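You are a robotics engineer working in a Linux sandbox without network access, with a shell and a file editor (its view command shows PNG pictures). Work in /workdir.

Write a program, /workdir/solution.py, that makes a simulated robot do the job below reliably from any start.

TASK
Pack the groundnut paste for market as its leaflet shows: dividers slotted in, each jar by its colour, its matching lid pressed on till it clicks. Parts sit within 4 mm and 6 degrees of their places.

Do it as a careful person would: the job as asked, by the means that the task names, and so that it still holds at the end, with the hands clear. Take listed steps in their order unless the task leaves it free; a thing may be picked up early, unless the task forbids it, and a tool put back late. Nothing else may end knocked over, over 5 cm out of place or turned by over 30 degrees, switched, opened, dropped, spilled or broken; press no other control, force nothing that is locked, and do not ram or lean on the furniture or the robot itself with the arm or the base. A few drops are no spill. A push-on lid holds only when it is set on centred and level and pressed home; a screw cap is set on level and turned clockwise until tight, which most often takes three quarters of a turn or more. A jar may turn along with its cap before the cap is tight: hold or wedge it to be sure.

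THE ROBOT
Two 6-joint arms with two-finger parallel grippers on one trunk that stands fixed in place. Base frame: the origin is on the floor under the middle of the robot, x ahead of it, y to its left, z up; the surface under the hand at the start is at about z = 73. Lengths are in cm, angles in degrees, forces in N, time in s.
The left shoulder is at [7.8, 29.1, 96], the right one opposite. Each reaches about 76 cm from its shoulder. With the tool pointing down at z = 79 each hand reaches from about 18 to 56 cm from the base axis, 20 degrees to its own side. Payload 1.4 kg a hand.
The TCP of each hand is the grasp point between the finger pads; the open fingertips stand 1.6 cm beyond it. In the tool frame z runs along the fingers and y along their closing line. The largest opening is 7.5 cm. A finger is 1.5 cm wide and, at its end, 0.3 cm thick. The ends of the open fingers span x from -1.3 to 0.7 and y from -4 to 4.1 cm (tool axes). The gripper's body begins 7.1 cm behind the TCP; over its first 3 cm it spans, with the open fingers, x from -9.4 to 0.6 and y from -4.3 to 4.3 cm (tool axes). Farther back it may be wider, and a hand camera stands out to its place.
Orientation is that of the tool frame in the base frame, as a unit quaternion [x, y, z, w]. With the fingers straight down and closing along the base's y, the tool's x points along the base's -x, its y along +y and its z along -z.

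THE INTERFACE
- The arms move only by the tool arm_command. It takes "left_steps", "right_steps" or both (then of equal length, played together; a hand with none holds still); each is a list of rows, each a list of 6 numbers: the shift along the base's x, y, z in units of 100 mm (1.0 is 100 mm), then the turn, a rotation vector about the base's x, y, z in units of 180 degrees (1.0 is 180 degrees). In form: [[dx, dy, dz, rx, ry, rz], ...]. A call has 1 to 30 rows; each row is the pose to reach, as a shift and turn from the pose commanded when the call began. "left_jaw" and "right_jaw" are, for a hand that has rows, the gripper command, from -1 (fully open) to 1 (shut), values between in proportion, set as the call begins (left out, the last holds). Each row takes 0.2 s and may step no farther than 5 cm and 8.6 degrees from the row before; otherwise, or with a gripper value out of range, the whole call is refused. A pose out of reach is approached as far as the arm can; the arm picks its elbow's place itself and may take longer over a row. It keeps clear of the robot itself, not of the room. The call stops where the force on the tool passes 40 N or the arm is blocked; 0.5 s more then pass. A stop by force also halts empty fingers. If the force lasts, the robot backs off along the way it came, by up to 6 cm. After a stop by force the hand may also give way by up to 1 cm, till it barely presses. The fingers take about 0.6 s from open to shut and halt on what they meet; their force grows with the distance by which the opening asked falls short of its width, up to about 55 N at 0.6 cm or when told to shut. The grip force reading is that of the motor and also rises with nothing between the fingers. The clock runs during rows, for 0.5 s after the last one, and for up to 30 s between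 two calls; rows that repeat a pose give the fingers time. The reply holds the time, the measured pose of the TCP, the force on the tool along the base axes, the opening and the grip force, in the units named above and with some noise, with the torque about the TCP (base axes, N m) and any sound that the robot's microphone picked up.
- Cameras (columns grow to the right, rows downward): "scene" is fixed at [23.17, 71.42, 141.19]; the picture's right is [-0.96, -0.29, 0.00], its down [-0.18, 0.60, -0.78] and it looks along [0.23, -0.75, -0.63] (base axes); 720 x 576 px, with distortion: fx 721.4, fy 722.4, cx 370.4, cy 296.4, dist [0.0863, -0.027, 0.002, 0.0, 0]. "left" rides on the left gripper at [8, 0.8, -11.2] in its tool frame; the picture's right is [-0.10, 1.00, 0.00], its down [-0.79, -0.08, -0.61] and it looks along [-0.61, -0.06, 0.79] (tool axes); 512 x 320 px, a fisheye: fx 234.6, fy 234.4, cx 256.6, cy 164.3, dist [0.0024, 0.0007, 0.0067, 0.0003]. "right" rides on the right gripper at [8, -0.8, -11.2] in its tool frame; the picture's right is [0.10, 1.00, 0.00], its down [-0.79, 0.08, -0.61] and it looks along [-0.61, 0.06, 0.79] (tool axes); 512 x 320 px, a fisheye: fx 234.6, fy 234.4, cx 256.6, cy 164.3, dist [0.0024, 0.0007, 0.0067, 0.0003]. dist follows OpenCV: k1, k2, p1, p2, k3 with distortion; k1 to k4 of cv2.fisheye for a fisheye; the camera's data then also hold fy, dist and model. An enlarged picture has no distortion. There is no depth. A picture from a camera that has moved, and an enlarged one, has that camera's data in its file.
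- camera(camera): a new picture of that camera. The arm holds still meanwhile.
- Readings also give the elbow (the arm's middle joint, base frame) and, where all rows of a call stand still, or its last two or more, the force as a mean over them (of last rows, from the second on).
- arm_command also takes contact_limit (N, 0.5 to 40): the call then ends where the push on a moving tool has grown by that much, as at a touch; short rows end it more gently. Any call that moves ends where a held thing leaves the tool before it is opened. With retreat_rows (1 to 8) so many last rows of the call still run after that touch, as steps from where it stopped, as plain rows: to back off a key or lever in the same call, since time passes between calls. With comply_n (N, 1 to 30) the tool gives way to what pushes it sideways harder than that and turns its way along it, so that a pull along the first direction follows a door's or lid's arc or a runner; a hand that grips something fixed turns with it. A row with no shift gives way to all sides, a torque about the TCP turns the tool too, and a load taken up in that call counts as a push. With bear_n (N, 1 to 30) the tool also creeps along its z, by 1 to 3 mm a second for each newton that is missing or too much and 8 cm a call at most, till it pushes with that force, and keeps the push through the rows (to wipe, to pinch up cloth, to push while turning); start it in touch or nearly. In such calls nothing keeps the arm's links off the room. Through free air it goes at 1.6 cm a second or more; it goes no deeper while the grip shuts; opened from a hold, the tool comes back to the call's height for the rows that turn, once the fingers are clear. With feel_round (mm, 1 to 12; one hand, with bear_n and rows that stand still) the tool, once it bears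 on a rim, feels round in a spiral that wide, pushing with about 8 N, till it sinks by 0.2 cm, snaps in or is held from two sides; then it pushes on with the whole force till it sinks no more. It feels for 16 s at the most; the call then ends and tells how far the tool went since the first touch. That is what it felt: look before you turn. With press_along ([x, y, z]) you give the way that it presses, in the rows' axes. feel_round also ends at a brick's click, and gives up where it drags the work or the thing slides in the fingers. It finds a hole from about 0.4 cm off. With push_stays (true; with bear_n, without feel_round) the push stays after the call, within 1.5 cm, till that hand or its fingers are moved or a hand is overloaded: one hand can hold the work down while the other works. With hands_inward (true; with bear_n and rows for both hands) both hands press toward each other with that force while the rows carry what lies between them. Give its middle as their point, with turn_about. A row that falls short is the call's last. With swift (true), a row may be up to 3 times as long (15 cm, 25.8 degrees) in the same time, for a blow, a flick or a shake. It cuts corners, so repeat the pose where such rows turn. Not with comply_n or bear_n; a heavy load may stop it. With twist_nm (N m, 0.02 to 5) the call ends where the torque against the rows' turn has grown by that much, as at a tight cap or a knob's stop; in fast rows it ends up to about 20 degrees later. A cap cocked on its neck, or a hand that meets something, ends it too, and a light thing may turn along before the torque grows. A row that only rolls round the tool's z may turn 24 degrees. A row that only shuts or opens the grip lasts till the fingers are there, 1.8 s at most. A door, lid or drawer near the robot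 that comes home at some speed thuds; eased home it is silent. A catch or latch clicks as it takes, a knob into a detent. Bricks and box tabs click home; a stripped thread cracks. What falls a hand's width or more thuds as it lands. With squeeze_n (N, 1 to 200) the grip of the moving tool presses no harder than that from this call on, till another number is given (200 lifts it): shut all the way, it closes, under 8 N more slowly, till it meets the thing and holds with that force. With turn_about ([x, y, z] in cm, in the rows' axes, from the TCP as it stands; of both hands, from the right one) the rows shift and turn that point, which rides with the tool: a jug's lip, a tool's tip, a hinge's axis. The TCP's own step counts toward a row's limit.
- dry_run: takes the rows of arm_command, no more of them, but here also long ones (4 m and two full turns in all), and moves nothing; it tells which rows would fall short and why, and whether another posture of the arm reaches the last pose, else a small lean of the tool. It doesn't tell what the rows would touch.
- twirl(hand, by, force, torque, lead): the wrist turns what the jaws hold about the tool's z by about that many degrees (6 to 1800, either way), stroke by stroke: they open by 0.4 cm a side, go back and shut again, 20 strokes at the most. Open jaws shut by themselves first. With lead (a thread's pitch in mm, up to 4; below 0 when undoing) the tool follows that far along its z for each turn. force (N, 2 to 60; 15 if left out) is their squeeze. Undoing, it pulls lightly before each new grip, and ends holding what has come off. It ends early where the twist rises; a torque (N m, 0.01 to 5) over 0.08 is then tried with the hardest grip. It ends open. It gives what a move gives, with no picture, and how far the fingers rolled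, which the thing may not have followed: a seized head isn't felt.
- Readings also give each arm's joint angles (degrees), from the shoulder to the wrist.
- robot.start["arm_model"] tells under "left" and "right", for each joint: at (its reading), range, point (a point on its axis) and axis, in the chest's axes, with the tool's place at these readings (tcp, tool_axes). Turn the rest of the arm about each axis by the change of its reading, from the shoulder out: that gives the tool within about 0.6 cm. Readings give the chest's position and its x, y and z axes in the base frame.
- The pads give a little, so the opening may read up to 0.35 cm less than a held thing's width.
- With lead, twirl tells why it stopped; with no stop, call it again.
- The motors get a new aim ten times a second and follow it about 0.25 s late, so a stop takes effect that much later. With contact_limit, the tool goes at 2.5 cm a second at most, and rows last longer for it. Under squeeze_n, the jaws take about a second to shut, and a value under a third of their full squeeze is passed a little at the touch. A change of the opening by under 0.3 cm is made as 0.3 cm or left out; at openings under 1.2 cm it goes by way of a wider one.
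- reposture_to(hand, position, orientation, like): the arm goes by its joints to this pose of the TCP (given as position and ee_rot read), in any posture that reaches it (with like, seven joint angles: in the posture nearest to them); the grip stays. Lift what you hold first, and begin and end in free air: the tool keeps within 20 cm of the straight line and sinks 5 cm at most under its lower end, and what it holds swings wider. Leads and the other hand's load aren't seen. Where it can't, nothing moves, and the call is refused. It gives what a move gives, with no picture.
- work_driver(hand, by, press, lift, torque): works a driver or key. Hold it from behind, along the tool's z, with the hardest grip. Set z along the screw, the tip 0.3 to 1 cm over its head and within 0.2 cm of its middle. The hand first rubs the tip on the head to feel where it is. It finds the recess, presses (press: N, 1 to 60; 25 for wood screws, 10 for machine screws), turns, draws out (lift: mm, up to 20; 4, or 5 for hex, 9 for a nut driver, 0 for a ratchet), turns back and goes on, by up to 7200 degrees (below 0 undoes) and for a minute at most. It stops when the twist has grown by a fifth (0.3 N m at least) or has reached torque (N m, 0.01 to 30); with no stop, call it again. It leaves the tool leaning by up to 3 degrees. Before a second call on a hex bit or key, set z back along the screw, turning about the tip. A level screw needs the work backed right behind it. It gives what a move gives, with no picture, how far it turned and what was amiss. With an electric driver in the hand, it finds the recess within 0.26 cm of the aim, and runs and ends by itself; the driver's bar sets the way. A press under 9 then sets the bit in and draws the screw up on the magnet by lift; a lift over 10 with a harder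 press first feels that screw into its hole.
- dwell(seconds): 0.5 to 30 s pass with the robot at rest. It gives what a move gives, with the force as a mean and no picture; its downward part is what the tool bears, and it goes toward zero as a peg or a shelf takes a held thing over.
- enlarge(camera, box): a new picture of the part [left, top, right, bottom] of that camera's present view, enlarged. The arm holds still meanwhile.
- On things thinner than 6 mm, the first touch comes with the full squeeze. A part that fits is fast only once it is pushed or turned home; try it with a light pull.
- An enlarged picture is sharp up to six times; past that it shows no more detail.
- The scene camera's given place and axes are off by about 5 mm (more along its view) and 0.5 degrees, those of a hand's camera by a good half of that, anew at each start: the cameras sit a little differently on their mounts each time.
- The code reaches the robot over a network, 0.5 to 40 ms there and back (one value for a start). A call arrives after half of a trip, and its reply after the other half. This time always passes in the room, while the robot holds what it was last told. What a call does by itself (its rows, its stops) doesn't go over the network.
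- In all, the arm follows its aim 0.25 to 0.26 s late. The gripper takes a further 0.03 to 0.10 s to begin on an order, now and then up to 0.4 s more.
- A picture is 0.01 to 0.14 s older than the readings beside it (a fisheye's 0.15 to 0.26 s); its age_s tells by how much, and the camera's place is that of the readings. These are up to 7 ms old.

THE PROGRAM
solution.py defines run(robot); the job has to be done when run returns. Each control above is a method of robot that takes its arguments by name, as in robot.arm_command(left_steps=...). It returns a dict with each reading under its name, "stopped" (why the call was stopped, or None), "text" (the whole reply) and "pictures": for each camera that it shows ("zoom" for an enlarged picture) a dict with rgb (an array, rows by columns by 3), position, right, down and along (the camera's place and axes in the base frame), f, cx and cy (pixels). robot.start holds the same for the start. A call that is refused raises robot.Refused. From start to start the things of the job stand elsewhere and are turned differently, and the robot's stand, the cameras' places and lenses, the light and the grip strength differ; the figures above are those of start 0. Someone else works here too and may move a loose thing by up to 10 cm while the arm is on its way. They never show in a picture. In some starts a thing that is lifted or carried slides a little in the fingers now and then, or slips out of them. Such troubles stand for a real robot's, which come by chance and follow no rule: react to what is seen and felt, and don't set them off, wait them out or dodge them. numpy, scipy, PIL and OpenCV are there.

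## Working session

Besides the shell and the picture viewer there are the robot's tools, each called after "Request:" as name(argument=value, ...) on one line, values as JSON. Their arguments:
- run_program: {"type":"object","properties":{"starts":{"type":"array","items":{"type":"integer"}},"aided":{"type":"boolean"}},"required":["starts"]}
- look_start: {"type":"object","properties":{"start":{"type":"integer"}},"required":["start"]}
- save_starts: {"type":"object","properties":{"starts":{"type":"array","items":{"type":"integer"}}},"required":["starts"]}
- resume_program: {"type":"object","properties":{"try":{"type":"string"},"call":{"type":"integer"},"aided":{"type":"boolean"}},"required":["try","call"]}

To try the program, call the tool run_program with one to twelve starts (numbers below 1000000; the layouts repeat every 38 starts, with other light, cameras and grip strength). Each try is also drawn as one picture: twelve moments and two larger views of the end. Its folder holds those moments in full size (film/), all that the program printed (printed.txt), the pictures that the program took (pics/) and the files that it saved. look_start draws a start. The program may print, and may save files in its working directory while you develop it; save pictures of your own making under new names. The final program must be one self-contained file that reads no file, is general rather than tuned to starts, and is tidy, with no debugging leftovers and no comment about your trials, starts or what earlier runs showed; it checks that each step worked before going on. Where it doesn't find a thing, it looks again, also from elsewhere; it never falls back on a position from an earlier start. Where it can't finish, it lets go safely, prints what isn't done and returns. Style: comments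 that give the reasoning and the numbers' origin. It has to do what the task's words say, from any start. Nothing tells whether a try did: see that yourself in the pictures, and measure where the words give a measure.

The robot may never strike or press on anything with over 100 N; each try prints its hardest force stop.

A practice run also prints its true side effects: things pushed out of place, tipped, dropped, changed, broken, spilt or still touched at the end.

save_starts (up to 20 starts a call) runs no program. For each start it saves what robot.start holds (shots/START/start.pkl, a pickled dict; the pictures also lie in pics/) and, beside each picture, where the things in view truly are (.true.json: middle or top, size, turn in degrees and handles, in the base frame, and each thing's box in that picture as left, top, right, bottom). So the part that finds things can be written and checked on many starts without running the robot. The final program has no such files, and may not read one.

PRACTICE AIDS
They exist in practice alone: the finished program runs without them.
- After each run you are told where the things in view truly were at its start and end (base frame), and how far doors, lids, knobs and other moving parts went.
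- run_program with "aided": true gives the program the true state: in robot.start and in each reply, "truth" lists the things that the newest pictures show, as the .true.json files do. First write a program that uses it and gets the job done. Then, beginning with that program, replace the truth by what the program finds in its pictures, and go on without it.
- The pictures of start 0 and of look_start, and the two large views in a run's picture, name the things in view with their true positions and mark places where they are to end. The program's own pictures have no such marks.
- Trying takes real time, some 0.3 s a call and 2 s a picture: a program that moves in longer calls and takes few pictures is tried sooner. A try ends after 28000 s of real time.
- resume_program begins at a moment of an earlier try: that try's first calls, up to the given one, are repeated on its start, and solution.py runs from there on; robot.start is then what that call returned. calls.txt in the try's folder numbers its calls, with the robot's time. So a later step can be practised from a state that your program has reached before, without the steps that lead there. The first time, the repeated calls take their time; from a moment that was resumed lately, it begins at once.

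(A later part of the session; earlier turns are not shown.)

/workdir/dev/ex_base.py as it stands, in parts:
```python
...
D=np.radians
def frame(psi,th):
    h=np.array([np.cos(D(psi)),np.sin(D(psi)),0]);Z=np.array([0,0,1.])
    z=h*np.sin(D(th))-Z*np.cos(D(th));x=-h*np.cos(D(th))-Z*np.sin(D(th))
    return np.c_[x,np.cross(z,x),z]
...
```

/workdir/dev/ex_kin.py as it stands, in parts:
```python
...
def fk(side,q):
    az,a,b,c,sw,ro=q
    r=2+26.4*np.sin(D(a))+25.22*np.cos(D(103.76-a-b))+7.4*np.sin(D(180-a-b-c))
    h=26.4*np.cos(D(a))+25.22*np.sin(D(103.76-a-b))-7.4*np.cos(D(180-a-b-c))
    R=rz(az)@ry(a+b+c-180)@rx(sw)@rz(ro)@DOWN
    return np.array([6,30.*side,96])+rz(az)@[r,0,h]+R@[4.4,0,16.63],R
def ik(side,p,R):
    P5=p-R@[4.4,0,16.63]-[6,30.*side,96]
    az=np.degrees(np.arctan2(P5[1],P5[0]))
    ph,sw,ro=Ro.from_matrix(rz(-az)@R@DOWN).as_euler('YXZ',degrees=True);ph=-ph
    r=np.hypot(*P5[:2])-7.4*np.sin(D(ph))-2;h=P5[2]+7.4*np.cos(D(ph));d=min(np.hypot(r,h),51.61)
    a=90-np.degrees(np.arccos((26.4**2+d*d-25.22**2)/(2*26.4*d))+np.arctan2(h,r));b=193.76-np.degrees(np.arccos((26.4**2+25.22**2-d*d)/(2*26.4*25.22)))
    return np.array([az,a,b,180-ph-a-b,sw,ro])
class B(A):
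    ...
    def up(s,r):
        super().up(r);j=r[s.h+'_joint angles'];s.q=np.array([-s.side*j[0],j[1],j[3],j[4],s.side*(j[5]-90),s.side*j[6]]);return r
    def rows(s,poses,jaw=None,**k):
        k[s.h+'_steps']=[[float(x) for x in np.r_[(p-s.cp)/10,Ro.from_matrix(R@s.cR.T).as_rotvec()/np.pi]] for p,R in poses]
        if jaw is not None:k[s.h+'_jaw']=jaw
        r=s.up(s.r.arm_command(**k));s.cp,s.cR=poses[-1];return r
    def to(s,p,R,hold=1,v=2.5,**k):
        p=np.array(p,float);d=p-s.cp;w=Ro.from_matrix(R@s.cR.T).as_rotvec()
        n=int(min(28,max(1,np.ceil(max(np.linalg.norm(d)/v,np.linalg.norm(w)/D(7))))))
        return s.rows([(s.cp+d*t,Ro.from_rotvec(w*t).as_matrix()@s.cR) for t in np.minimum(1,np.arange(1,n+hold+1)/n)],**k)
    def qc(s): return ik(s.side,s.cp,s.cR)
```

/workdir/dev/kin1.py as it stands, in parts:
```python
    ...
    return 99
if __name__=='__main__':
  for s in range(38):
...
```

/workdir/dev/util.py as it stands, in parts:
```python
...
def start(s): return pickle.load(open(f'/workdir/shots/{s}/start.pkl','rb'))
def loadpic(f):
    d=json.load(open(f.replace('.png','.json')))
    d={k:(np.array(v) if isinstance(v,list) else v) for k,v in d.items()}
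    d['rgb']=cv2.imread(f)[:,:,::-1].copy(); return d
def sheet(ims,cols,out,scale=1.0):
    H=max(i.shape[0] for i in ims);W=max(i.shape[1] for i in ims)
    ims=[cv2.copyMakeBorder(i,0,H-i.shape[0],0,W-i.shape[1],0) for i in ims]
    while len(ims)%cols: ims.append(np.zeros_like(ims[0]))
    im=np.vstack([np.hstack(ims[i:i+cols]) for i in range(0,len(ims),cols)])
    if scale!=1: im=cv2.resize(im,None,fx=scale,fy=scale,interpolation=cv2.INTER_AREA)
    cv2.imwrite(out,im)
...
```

Request:
run_program(starts=[3])

```text
start 3: the program crashed; ended at 43 s after 28 calls; force stops 0; side effects: none; picture: runs/007_start3/film.png
truly, at the start (base frame, cm): market crate middle [48.6, 1.6, 75.3], turned -93.0 degrees; long divider middle [31.2, 0.1, 75.6], turned -58.0 degrees; short divider middle [24.1, -4.2, 75.6], turned -58.0 degrees; short divider middle [27.7, -2.0, 75.6], turned -58.0 degrees; smooth paste jar middle [62.5, 20.9, 76.1], turned 156.0 degrees; smooth paste jar middle [44.5, 26.9, 76.1], turned -85.0 degrees; smooth paste jar middle [30.3, 20.0, 76.1], turned -36.0 degrees; crunchy paste jar middle [53.5, 26.9, 76.1], turned -110.0 degrees; crunchy paste jar middle [48.4, 18.4, 76.1], turned 114.0 degrees; crunchy paste jar middle [36.6, 28.5, 76.1], turned -174.0 degrees; jar lid middle [55.2, -29.3, 73.8], turned 49.0 degrees; jar lid middle [44.3, -14.3, 73.8], turned 5.0 degrees; jar lid middle [32.5, -27.5, 73.8], turned -172.0 degrees; jar lid middle [53.1, -16.4, 73.8], turned 11.0 degrees; jar lid middle [45.0, -26.7, 73.8], turned -15.0 degrees; jar lid middle [31.6, -15.8, 73.8], turned 16.0 degrees
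truly, at the end (base frame, cm): market crate middle [48.6, 1.6, 75.3], turned -93.0 degrees; long divider middle [31.2, 0.1, 75.6], turned -58.0 degrees; short divider middle [24.1, -4.2, 75.6], turned -58.0 degrees; short divider middle [27.7, -2.0, 75.6], turned -58.0 degrees; smooth paste jar middle [62.5, 20.9, 76.1], turned 156.0 degrees; smooth paste jar middle [44.5, 26.9, 76.1], turned -85.0 degrees; smooth paste jar middle [30.3, 20.0, 76.1], turned -36.0 degrees; crunchy paste jar middle [53.5, 26.9, 76.1], turned -110.0 degrees; crunchy paste jar middle [48.4, 18.4, 76.1], turned 114.0 degrees; crunchy paste jar middle [36.6, 28.5, 76.1], turned -174.0 degrees; jar lid middle [55.2, -29.3, 73.8], turned 49.0 degrees; jar lid middle [44.3, -14.3, 73.8], turned 5.0 degrees; jar lid middle [32.5, -27.5, 73.8], turned -172.0 degrees; jar lid middle [53.1, -16.4, 73.8], turned 11.0 degrees; jar lid middle [45.0, -26.7, 73.8], turned -15.0 degrees; jar lid middle [31.6, -15.8, 73.8], turned 16.0 degrees
none mean [-0.11 -0.14  0.04  0.22  0.11 -0.2 ] sd [0.2  1.04 0.82 0.49 0.53 0.53] pos mean [-0.08 -0.01  0.04] sd [0.46 0.34 1.07]
1.5x8 mean [-0.01  0.37  0.15 -0.13 -0.1  -0.04] sd [0.11 0.5  0.36 0.17 0.23 0.13] pos mean [-0.06 -0.   -0.39] sd [0.08 0.11 0.37]
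Traceback (most recent call last):
  File "solution.py", line 74, in run
    L.rows([fk(1,x) for x in qs])
    ~~~~~~^^^^^^^^^^^^^^^^^^^^^^^
  File "solution.py", line 53, in rows
    r=s.up(s.r.arm_command(**k));s.cp,s.cR=poses[-1];return r
           ~~~~~~~~~~~~~~~^^^^^
Refused: row 2 steps farther than a row can; nothing moved
```

```bash
cd /workdir/dev; cat > e3.py <<'E'
def run(robot):
    L=B(robot,'left');R=B(robot,'right')
    R.to([28,-35,97],frame(0,0))
    rng=np.random.default_rng(0)
    L.to([52,5,88],frame(-30,25))
    qb=L.qc()
    a1=np.array([.45,1.7,-1.7,-1.2,-.9,.75]);a2=np.array([.55,2.2,-1.6,-1.3,-1.1,.8]);a3=np.array([.55,2.,-1.6,1.3,-1.1,.8])
    for name,DB,amp,lo,n,half in [('a1 1.5x16',a1,1.5,0,16,1),('a1 1.5x28',a1,1.5,0,28,1),('a2 1.5x12',a2,1.5,0,12,1),('a2 1.5-.5x12',a2,1.5,.5,12,1),('a2 1.2-.6x8',a2,1.2,.6,8,1),('a2 1.2-.4x16h2',a2,1.2,.4,16,2),('a2 1.3-.5x24',a2,1.3,.5,24,1),('a2 1.1-.3x28h2',a2,1.1,.3,28,2)]:
        E=[];P=[]
        for k in range(8):
            q=qb+rng.uniform(-3,3,6)
            L.to(*fk(1,q))
            qs=[q+DB*(amp+(lo-amp)*i/n)*(-1)**(i//half) for i in range(n)]+[q]
            try: L.rows([fk(1,x) for x in qs])
            except robot.Refused: print('refused');continue
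            E.append(L.q-q);P.append(L.p-L.cp)
        if E:print(name,'mean',np.mean(E,0),'sd',np.std(E,0),'pos',np.mean(P,0),'sd',np.std(P,0))
E
cat ex_base.py ex_kin.py e3.py > ../solution.py
```

```text
(no output)
```

Request:
run_program(starts=[3])

```text
start 3: the program ran to its end; ended at 354 s after 130 calls; force stops 0; side effects: none; picture: runs/008_start3/film.png
truly, at the start (base frame, cm): market crate middle [48.6, 1.6, 75.3], turned -93.0 degrees; long divider middle [31.2, 0.1, 75.6], turned -58.0 degrees; short divider middle [24.1, -4.2, 75.6], turned -58.0 degrees; short divider middle [27.7, -2.0, 75.6], turned -58.0 degrees; smooth paste jar middle [62.5, 20.9, 76.1], turned 156.0 degrees; smooth paste jar middle [44.5, 26.9, 76.1], turned -85.0 degrees; smooth paste jar middle [30.3, 20.0, 76.1], turned -36.0 degrees; crunchy paste jar middle [53.5, 26.9, 76.1], turned -110.0 degrees; crunchy paste jar middle [48.4, 18.4, 76.1], turned 114.0 degrees; crunchy paste jar middle [36.6, 28.5, 76.1], turned -174.0 degrees; jar lid middle [55.2, -29.3, 73.8], turned 49.0 degrees; jar lid middle [44.3, -14.3, 73.8], turned 5.0 degrees; jar lid middle [32.5, -27.5, 73.8], turned -172.0 degrees; jar lid middle [53.1, -16.4, 73.8], turned 11.0 degrees; jar lid middle [45.0, -26.7, 73.8], turned -15.0 degrees; jar lid middle [31.6, -15.8, 73.8], turned 16.0 degrees
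truly, at the end (base frame, cm): market crate middle [48.6, 1.6, 75.3], turned -93.0 degrees; long divider middle [31.2, 0.1, 75.6], turned -58.0 degrees; short divider middle [24.1, -4.2, 75.6], turned -58.0 degrees; short divider middle [27.7, -2.0, 75.6], turned -58.0 degrees; smooth paste jar middle [62.5, 20.9, 76.1], turned 156.0 degrees; smooth paste jar middle [44.5, 26.9, 76.1], turned -85.0 degrees; smooth paste jar middle [30.3, 20.0, 76.1], turned -36.0 degrees; crunchy paste jar middle [53.5, 26.9, 76.1], turned -110.0 degrees; crunchy paste jar middle [48.4, 18.4, 76.1], turned 114.0 degrees; crunchy paste jar middle [36.6, 28.5, 76.1], turned -174.0 degrees; jar lid middle [55.2, -29.3, 73.8], turned 49.0 degrees; jar lid middle [44.3, -14.3, 73.8], turned 5.0 degrees; jar lid middle [32.5, -27.5, 73.8], turned -172.0 degrees; jar lid middle [53.1, -16.4, 73.8], turned 11.0 degrees; jar lid middle [45.0, -26.7, 73.8], turned -15.0 degrees; jar lid middle [31.6, -15.8, 73.8], turned 16.0 degrees
a1 1.5x16 mean [-0.01  0.25  0.28 -0.05 -0.05 -0.1 ] sd [0.1  0.27 0.16 0.14 0.17 0.13] pos [-0.12  0.06 -0.38] sd [0.07 0.1  0.27]
a1 1.5x28 mean [ 0.04  0.22  0.07 -0.01 -0.11 -0.07] sd [0.09 0.29 0.2  0.16 0.17 0.11] pos [-0.03  0.02 -0.21] sd [0.1  0.08 0.31]
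a2 1.5x12 mean [ 0.02  0.69  0.04  0.02 -0.07 -0.  ] sd [0.08 0.25 0.33 0.16 0.16 0.1 ] pos [-0.1   0.05 -0.62] sd [0.1  0.06 0.19]
a2 1.5-.5x12 mean [ 0.03  0.55  0.22 -0.05  0.02 -0.07] sd [0.06 0.33 0.24 0.15 0.06 0.08] pos [-0.11  0.11 -0.58] sd [0.11 0.06 0.21]
a2 1.2-.6x8 mean [ 0.    0.4   0.36 -0.06  0.08 -0.11] sd [0.1  0.4  0.4  0.2  0.19 0.16] pos [-0.14  0.13 -0.54] sd [0.1  0.16 0.36]
a2 1.2-.4x16h2 mean [-0.02  0.19  0.35  0.01  0.02 -0.1 ] sd [0.04 0.17 0.21 0.2  0.05 0.05] pos [-0.18  0.09 -0.36] sd [0.1  0.07 0.17]
a2 1.3-.5x24 mean [ 0.01  0.37  0.25 -0.05  0.04 -0.09] sd [0.06 0.27 0.28 0.15 0.11 0.1 ] pos [-0.12  0.08 -0.48] sd [0.1  0.07 0.24]
a2 1.1-.3x28h2 mean [-0.02  0.11  0.35 -0.02  0.06 -0.07] sd [0.06 0.19 0.16 0.1  0.09 0.03] pos [-0.15  0.09 -0.26] sd [0.05 0.07 0.19]
```

```bash
cd /workdir/dev; cat >> ex_kin.py <<'E'
DB=np.array([.55,2.2,-1.6,-1.3,-1.1,.8])
def settle(L,n=16,hi=1.2,lo=.3):
    q=L.qc();return L.rows([fk(L.side,q+DB*(hi+(lo-hi)*i/n)*(-1)**(i//2)) for i in range(n)]+[fk(L.side,q)])
def zoom(robot,cam,u,v,w,h=None):
    h=h or w
    return robot.enlarge(camera=cam,box=[int(u-w/2),int(v-h/2),int(u+w/2),int(v+h/2)])['pictures']['zoom']
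def info(p): print({k:v for k,v in p.items() if k!='rgb'},p['rgb'].shape)
E
cat > e4.py <<'E'
def run(robot):
    L=B(robot,'left');R=B(robot,'right')
    R.to([48,-25.4,82],frame(0,25));settle(R)
    L.to([50,8,90],frame(-90,0));L.to([51,6,82],frame(-90,0));settle(L)
    robot.camera(camera='left')
    info(zoom(robot,'left',256,160,320));info(zoom(robot,'left',256,80,100));info(zoom(robot,'left',256,160,512,320));info(zoom(robot,'left',60,100,120))
    info(zoom(robot,'left',256,220,100))
    robot.camera(camera='right')
    zoom(robot,'right',256,110,120)
    L.to([51,6,90],frame(-90,0));L.to([44,17,86],frame(0,30));L.to([46,17.4,81],frame(0,35));settle(L)
    robot.camera(camera='left')
    zoom(robot,'left',256,150,140)
    zoom(robot,'scene',270,410,100)
    zoom(robot,'scene',450,360,130)
    zoom(robot,'scene',270,300,80)
    print(L.p,R.p)
E
cat ex_base.py ex_kin.py e4.py > ../solution.py
```

```text
(no output)
```

Request:
run_program(starts=[0])

```text
start 0: the program ran to its end; ended at 25 s after 22 calls; force stops 0; side effects: none; picture: runs/009_start0/film.png
truly, at the start (base frame, cm): market crate middle [51.3, 2.2, 75.3], turned -89.0 degrees; long divider middle [37.0, 2.7, 75.6], turned -72.0 degrees; short divider middle [29.0, 0.0, 75.6], turned -72.0 degrees; short divider middle [33.0, 1.4, 75.6], turned -72.0 degrees; smooth paste jar middle [61.7, 19.0, 76.1], turned -107.0 degrees; smooth paste jar middle [51.1, 30.3, 76.1], turned 172.0 degrees; smooth paste jar middle [37.3, 16.7, 76.1], turned -86.0 degrees; crunchy paste jar middle [63.3, 27.7, 76.1], turned 46.0 degrees; crunchy paste jar middle [51.9, 17.4, 76.1], turned -91.0 degrees; crunchy paste jar middle [39.0, 26.3, 76.1], turned -55.0 degrees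; jar lid middle [61.2, -25.3, 73.8], turned 93.0 degrees; jar lid middle [53.5, -14.3, 73.8], turned -56.0 degrees; jar lid middle [38.3, -29.6, 73.8], turned -174.0 degrees; jar lid middle [63.3, -14.6, 73.8], turned 36.0 degrees; jar lid middle [46.6, -25.4, 73.8], turned 96.0 degrees; jar lid middle [36.2, -14.7, 73.8], turned -122.0 degrees
truly, at the end (base frame, cm): market crate middle [51.3, 2.2, 75.3], turned -89.0 degrees; long divider middle [37.0, 2.7, 75.6], turned -72.0 degrees; short divider middle [29.0, 0.0, 75.6], turned -72.0 degrees; short divider middle [33.0, 1.4, 75.6], turned -72.0 degrees; smooth paste jar middle [61.7, 19.0, 76.1], turned -107.0 degrees; smooth paste jar middle [51.1, 30.3, 76.1], turned 172.0 degrees; smooth paste jar middle [37.3, 16.7, 76.1], turned -86.0 degrees; crunchy paste jar middle [63.3, 27.7, 76.1], turned 46.0 degrees; crunchy paste jar middle [51.9, 17.4, 76.1], turned -91.0 degrees; crunchy paste jar middle [39.0, 26.3, 76.1], turned -55.0 degrees; jar lid middle [61.2, -25.3, 73.8], turned 93.0 degrees; jar lid middle [53.5, -14.3, 73.8], turned -56.0 degrees; jar lid middle [38.3, -29.6, 73.8], turned -174.0 degrees; jar lid middle [63.3, -14.6, 73.8], turned 36.0 degrees; jar lid middle [46.6, -25.4, 73.8], turned 96.0 degrees; jar lid middle [36.2, -14.7, 73.8], turned -122.0 degrees
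{'position': array([47.29, 15.24, 93.69]), 'right': array([ 1.  ,  0.08, -0.01]), 'down': array([ 0.06, -0.79,  0.61]), 'along': array([ 0.04, -0.61, -0.79]), 'f': 251.8, 'cx': 257.3, 'cy': 265.9, 'age_s': 0.215} (512, 512, 3)
{'position': array([47.3 , 15.25, 93.69]), 'right': array([ 1.  ,  0.08, -0.01]), 'down': array([ 0.06, -0.79,  0.61]), 'along': array([ 0.04, -0.61, -0.79]), 'f': 1006.4, 'cx': 258.8, 'cy': 659.9, 'age_s': 0.202} (512, 512, 3)
{'position': array([47.3 , 15.25, 93.69]), 'right': array([ 1.  ,  0.08, -0.01]), 'down': array([ 0.06, -0.79,  0.61]), 'along': array([ 0.04, -0.61, -0.79]), 'f': 119.4, 'cx': 255.8, 'cy': 255.8, 'age_s': 0.188} (512, 512, 3)
{'position': array([47.3 , 15.25, 93.69]), 'right': array([ 1.  ,  0.08, -0.01]), 'down': array([ 0.06, -0.79,  0.61]), 'along': array([ 0.04, -0.61, -0.79]), 'f': 241.1, 'cx': 516.9, 'cy': 516.9, 'age_s': 0.208} (512, 512, 3)
{'position': array([47.3 , 15.25, 93.69]), 'right': array([ 1.  ,  0.08, -0.01]), 'down': array([ 0.06, -0.79,  0.61]), 'along': array([ 0.04, -0.61, -0.79]), 'f': 1093.4, 'cx': 258.8, 'cy': -26.5, 'age_s': 0.195} (512, 512, 3)
[43.13 18.68 78.85] [ 47.63 -25.47  81.55]
```

```bash
cd /workdir/dev; cat > sh.py <<'E'
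import sys,glob
from util import *
# sh.py run [cols] [from] [to] [scale]
d=sorted(glob.glob(f'/workdir/runs/{sys.argv[1]}*'))[-1] if sys.argv[1]!='last' else sorted(glob.glob('/workdir/runs/*'))[-1]
a=sys.argv[2:]+['4','3','1000','1'][len(sys.argv)-2:]
fs=sorted(glob.glob(d+'/pics/*.png'),key=lambda f:int(f.split('/')[-1].split('_')[0]))[int(a[1]):int(a[2])]
ims=[]
for f in fs:
    im=cv2.imread(f);k=512/max(im.shape[:2]);im=cv2.resize(im,None,fx=k,fy=k,interpolation=cv2.INTER_AREA)
    cv2.putText(im,f.split('/')[-1][:-4],(3,14),0,.5,(0,255,0),1);ims.append(im)
sheet(ims,int(a[0]),'/workdir/dev/v/a.png',float(a[3]));print(d,len(fs))
E
python3 sh.py last
```

```text
/workdir/runs/009_start0 13
```

View /workdir/dev/v/a.png

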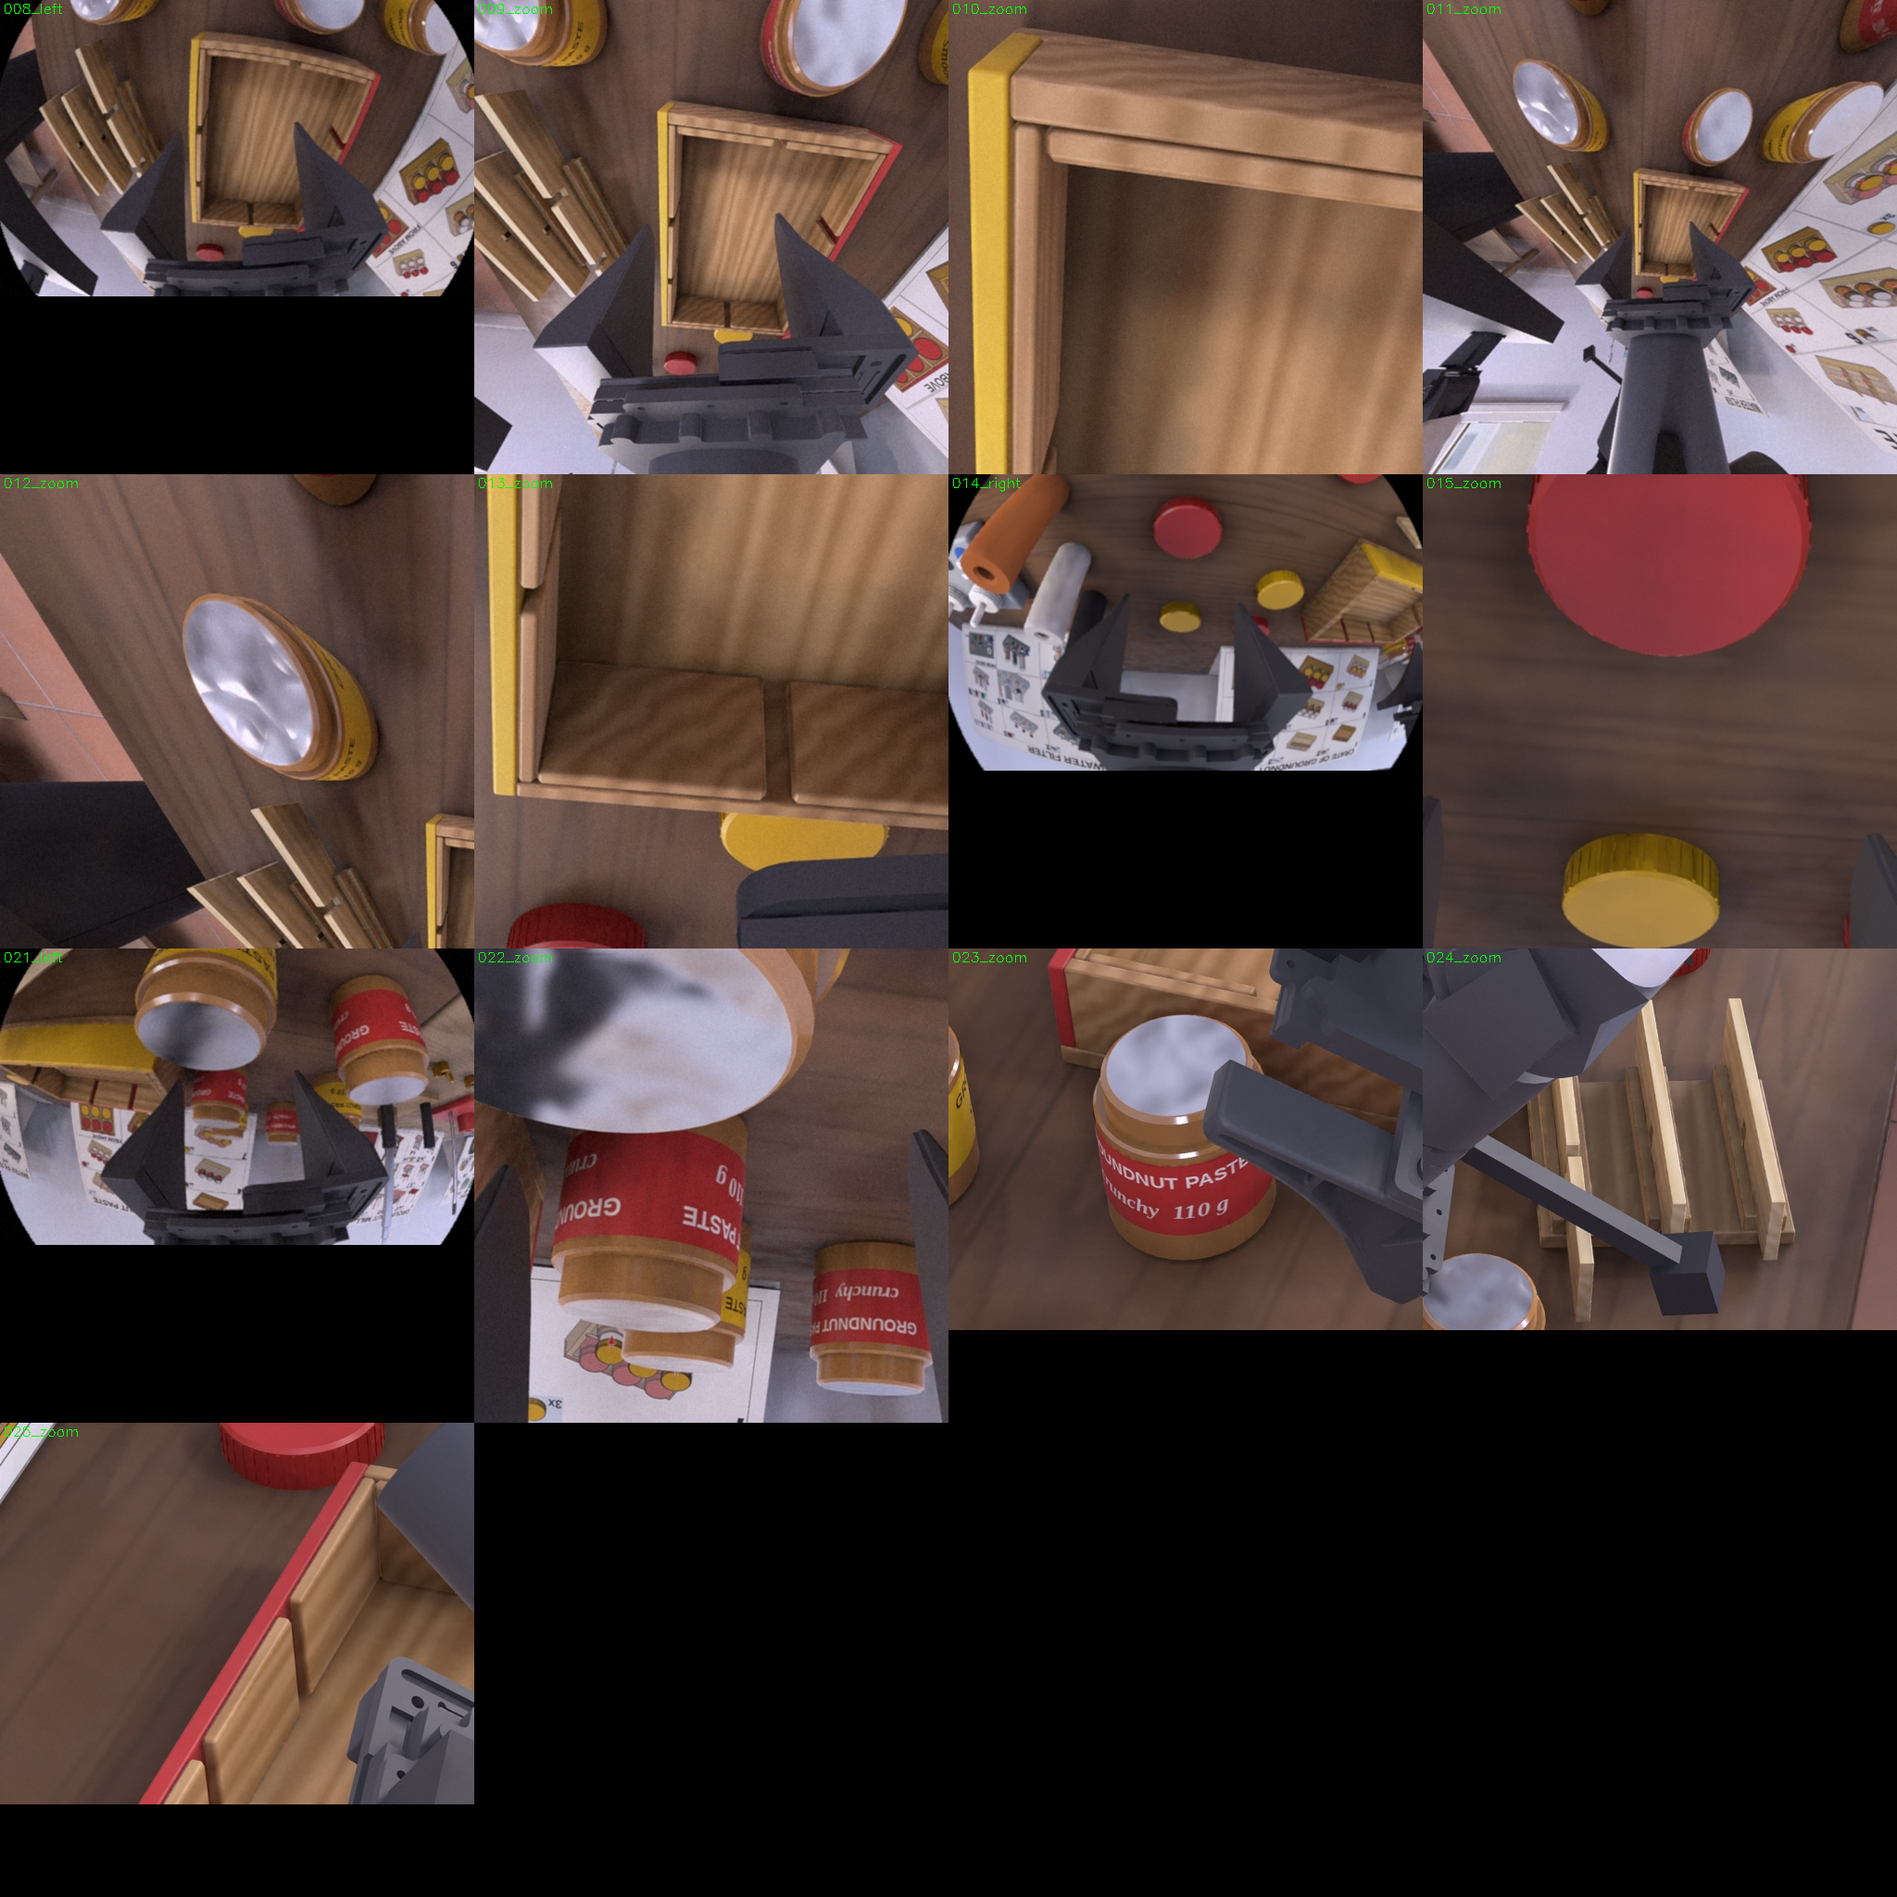

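```bash
cd /workdir/dev; cat > cam0.py <<'E'
from util import *
from scipy.spatial.transform import Rotation as Ro
from scipy.optimize import least_squares
np.set_printoptions(precision=2,suppress=True,linewidth=170)
def proj(c,R,p,X):
    Y=(X-p)@R.T
    if c.get('model')=='fisheye':
        r=np.hypot(Y[:,0],Y[:,1]);th=np.arctan2(r,Y[:,2]);k=c['dist']
        d=th*(1+k[0]*th**2+k[1]*th**4+k[2]*th**6+k[3]*th**8)/r
        return np.c_[c['cx']+c['f']*Y[:,0]*d,c['cy']+c['fy']*Y[:,1]*d]
    x=Y[:,0]/Y[:,2];y=Y[:,1]/Y[:,2];k=c.get('dist',np.zeros(5));r2=x*x+y*y;g=1+k[0]*r2+k[1]*r2**2+k[4]*r2**3
    return np.c_[c['cx']+c['f']*(x*g+2*k[2]*x*y+k[3]*(r2+2*x*x)),c['cy']+c.get('fy',c['f'])*(y*g+k[2]*(r2+2*y*y)+2*k[3]*x*y)]
def axes(c): return np.array([c['right'],c['down'],c['along']])
E
python3 - <<'E'
from cam0 import *
ims=[]
for f in ['009_start0/pics/009_zoom','003_start1/pics/005_zoom']:
    im=cv2.imread(f'../runs/{f}.png');im=cv2.resize(im,None,fx=1.6,fy=1.6,interpolation=cv2.INTER_CUBIC);ims.append(im)
    print(open(f'../runs/{f}.json').read())
sheet(ims,2,'v/a.png')
E
```

```text
{"position": [47.29, 15.24, 93.69], "right": [0.997, 0.0774, -0.0058], "down": [0.0649, -0.7902, 0.6095], "along": [0.0425, -0.608, -0.7929], "f": 251.8, "cx": 257.3, "cy": 265.9, "age_s": 0.215}
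{"position": [22.11, 10.45, 186.66], "right": [-0.681, -0.7323, 0.0], "down": [-0.7146, 0.6645, -0.2185], "along": [0.16, -0.1488, -0.9758], "f": 2276.2, "cx": 487.7, "cy": 456.9, "age_s": 0.076}
```

View /workdir/dev/v/a.png

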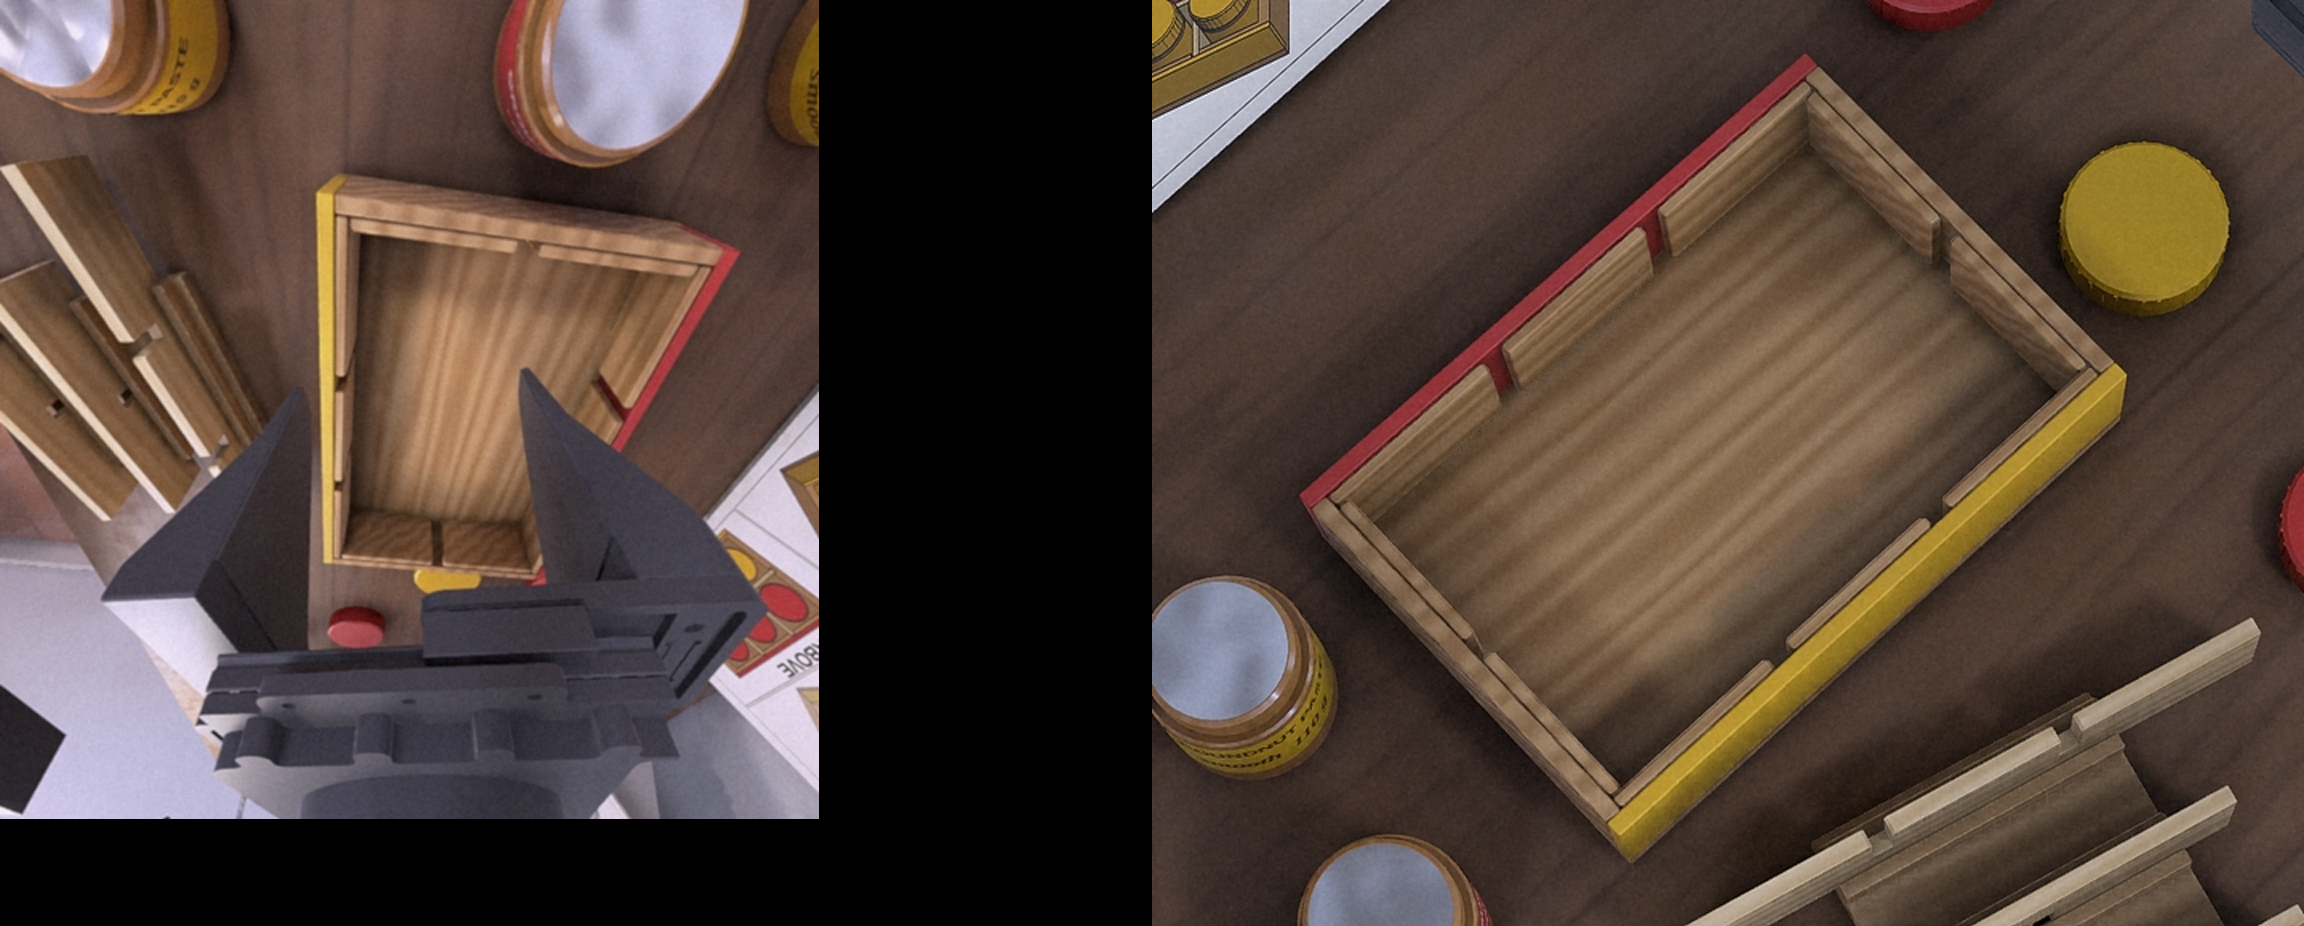

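```bash
cd /workdir/dev; cat > geo1.py <<'E'
from cam0 import *
def fit(c,X,U,w):
    R0=axes(c);p0=c['position']
    f=lambda v:np.r_[(proj(c,R0@Ro.from_rotvec(v[:3]).as_matrix().T,p0+v[3:],X)-U).ravel(),v[:3]*w]
    r=least_squares(f,np.zeros(6));print(np.degrees(r.x[:3]),r.x[3:],r.fun)
    return R0@Ro.from_rotvec(r.x[:3]).as_matrix().T,p0+r.x[3:]
def rect(c,R,p,T,o,a,b,la,lb,k):
    A,B=np.meshgrid(np.arange(la[0],la[1],1/k),np.arange(lb[0],lb[1],1/k))
    X=T(np.array(o)+A.reshape(-1,1)*a+B.reshape(-1,1)*b);u=proj(c,R,p,X).astype('f').reshape(*A.shape,2)
    im=cv2.remap(c['rgb'][:,:,::-1],u[...,0],u[...,1],cv2.INTER_CUBIC);im=np.clip(im*1.4,0,255).astype('uint8')
    for x in np.arange(np.ceil(la[0]*2)/2,la[1],.5):
        X=int(round((x-la[0])*k));cv2.line(im,(X,0),(X,12),(0,255,0))
        if x%1==0:cv2.putText(im,'%d'%x,(X+2,24),0,.4,(0,255,0))
        for y in np.arange(np.ceil(lb[0]*2)/2,lb[1],.5): im[int(round((y-lb[0])*k))%len(im),X%im.shape[1]]=(0,255,0)
    for y in np.arange(np.ceil(lb[0]*2)/2,lb[1],.5):
        Y=int(round((y-lb[0])*k));cv2.line(im,(0,Y),(12,Y),(0,255,0))
        if y%1==0:cv2.putText(im,'%d'%y,(14,Y+4),0,.4,(0,255,0))
    return im
if __name__=='__main__':
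    c=loadpic('../runs/003_start1/pics/005_zoom.png')
    T=lambda X:Ro.from_euler('z',-90,degrees=True).apply(X)+[51.5,-8.5,73]
    X=T(np.array([[10.7,7.4,4.6],[-10.7,7.4,4.6],[10.7,-7.4,4.6],[-10.7,-7.4,4.6],[-10.7,-7.4,0]]))
    U=(np.array([[1806,54],[1299,496],[2126,372],[1620,829],[1632,862]])-[1152,0]+.5)/1.6-.5
    R,p=fit(c,X,U,100)
    ex,ey,ez=np.eye(3)
    a=rect(c,R,p,T,[0,0,4.6],ex,ey,(-11,11),(-8,8),50)
    c=loadpic('../runs/009_start0/pics/009_zoom.png')
    T=lambda X:Ro.from_euler('z',-89,degrees=True).apply(X)+[51.3,2.2,73]
    X=T(np.array([[-10.7,-7.4,4.6],[-10.7,7.4,4.6],[10.7,-7.4,4.6],[-10.7,-7.4,0],[-10.7,7.4,0]]))
    U=(np.array([[316,193],[740,252],[324,562],[336,173],[681,220]])+.5)/1.6-.5
    R,p=fit(c,X,U,0)
    b=rect(c,R,p,T,[0,0,4.6],ex,ey,(-11,-4),(-8,8),50)
    c2=loadpic('../runs/009_start0/pics/013_zoom.png')
    d=rect(c2,R,p,T,[9.7,0,0],ey,ez,(-8,3),(-.5,5.5),60)
    c3=loadpic('../runs/009_start0/pics/010_zoom.png')
    e=rect(c3,R,p,T,[0,0,4.6],ey,ex,(-8,-1),(-11.5,-8),100)
    H=800;pad=lambda i,h,w:cv2.copyMakeBorder(i,0,h-i.shape[0],0,w-i.shape[1],0)
    cv2.imwrite('v/a.png',np.hstack([a,b,pad(np.vstack([pad(d,400,700),e]),800,700)]))
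E
python3 geo1.py
```

```text
[-0.28 -0.74 -0.4 ] [-1.38 -0.07 -0.59] [-0.95 -0.23  0.93 -1.64 -0.21  0.32 -0.18  1.79  0.39 -0.3  -0.49 -1.29 -0.7 ]
[-1.45  0.53  3.43] [-0.49  0.32 -1.17] [-0.9  -0.16  1.7  -0.05  0.61 -0.56  0.88 -0.04 -2.26  0.69 -0.    0.    0.  ]
```

View /workdir/dev/v/a.png

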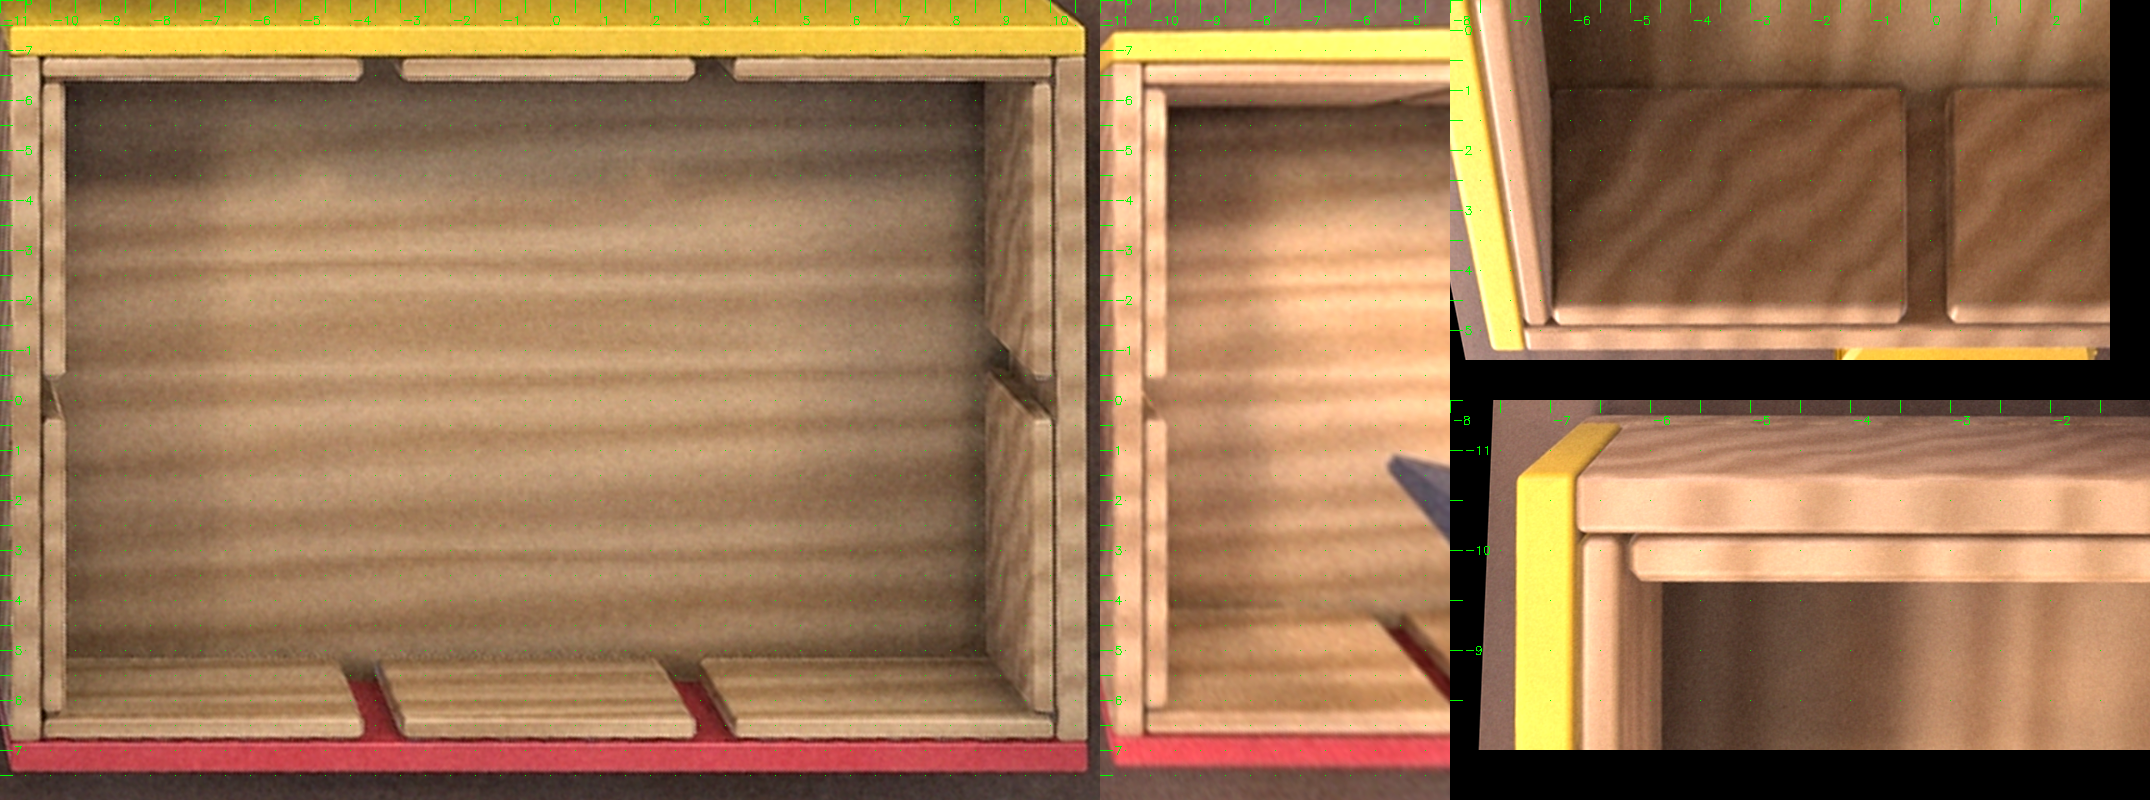

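```bash
cd /workdir/dev; cat > e5.py <<'E'
def okq(side,p,R):
    q=ik(side,np.array(p,float),R);return q[2]>42 and abs(q[3])<82 and abs(q[5])<110 and abs(q[4])<60
def jmove(L,q1,**k):
    q0=L.qc();n=1
    while True:
        P=[fk(L.side,q0+(q1-q0)*t) for t in np.arange(n+1)/n]
        if all(np.linalg.norm(a[0]-b[0])<3.5 and Ro.from_matrix(a[1]@b[1].T).magnitude()<D(8) for a,b in zip(P,P[1:])):break
        n+=1
    for i in range(1,n+1,20): r=L.rows(P[i:i+20],**k)
    if r['stopped']:print('STOP',r['stopped'])
def run(robot):
    L=B(robot,'left');R=B(robot,'right')
    C=np.array([t for t in robot.start['truth'] if 'crate' in t['name']][0]['centre'])
    rng=np.random.default_rng(1);log=[]
    park=lambda a:jmove(a,ik(a.side,np.array([26,a.side*38,99.]),frame(0,0)))
    park(R);park(L)
    for a in (L,R):
        k=0
        while k<22:
            p=C+[rng.uniform(-9,0),rng.uniform(-8,8),rng.uniform(8,11)];psi=rng.choice([-90,90,0,0,rng.uniform(-100,100)]);th=rng.uniform(0,35)
            if not(okq(a.side,p,frame(psi,th)) and okq(a.side,p+[0,0,5],frame(psi,th))):continue
            k+=1
            jmove(a,ik(a.side,p+[0,0,5],frame(psi,th)));a.to(p,frame(psi,th))
            r=a.up(robot.enlarge(camera=a.h,box=[106,0,406,260]));log.append((a.h,0,r))
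            settle(a,12)
            r=a.up(robot.enlarge(camera=a.h,box=[106,0,406,260]));log.append((a.h,1,r))
            a.to(p+[0,0,5],frame(psi,th))
        park(a)
    fl=[]
    for a in (L,R):
        jmove(a,ik(a.side,np.array([38,a.side*5,90.]),frame(0,0)));settle(a)
        for jaw in (-1,0,.6,1):
            a.to(a.cp,a.cR,hold=4,jaw=jaw);fl.append((a.h,a.up(robot.enlarge(camera=a.h,box=[106,60,406,320]))));fl.append((a.h,a.up(robot.enlarge(camera=a.h,box=[176,100,336,220]))))
        if a is L:
          for psi,jaw in((15,-1),(-75,-1),(-75,1)):
            jmove(a,ik(a.side,np.array([42,5,86.]),frame(psi,0)),jaw=jaw);settle(a)
            c=robot.start['pictures']['scene'];Y=np.array([c['right'],c['down'],c['along']])@(a.p+[0,0,6]-c['position']);u,v=c['cx']+c['f']*Y[0]/Y[2],c['cy']+c['f']*Y[1]/Y[2]
            fl.append(('scene',robot.enlarge(camera='scene',box=[int(u-130),int(v-100),int(u+130),int(v+100)])))
        a.to(a.cp,a.cR,hold=4,jaw=-1);park(a)
    pickle.dump((log,fl,robot.start),open('log.pkl','wb'))
E
cat ex_base.py ex_kin.py e5.py > ../solution.py
```

```text
(no output)
```

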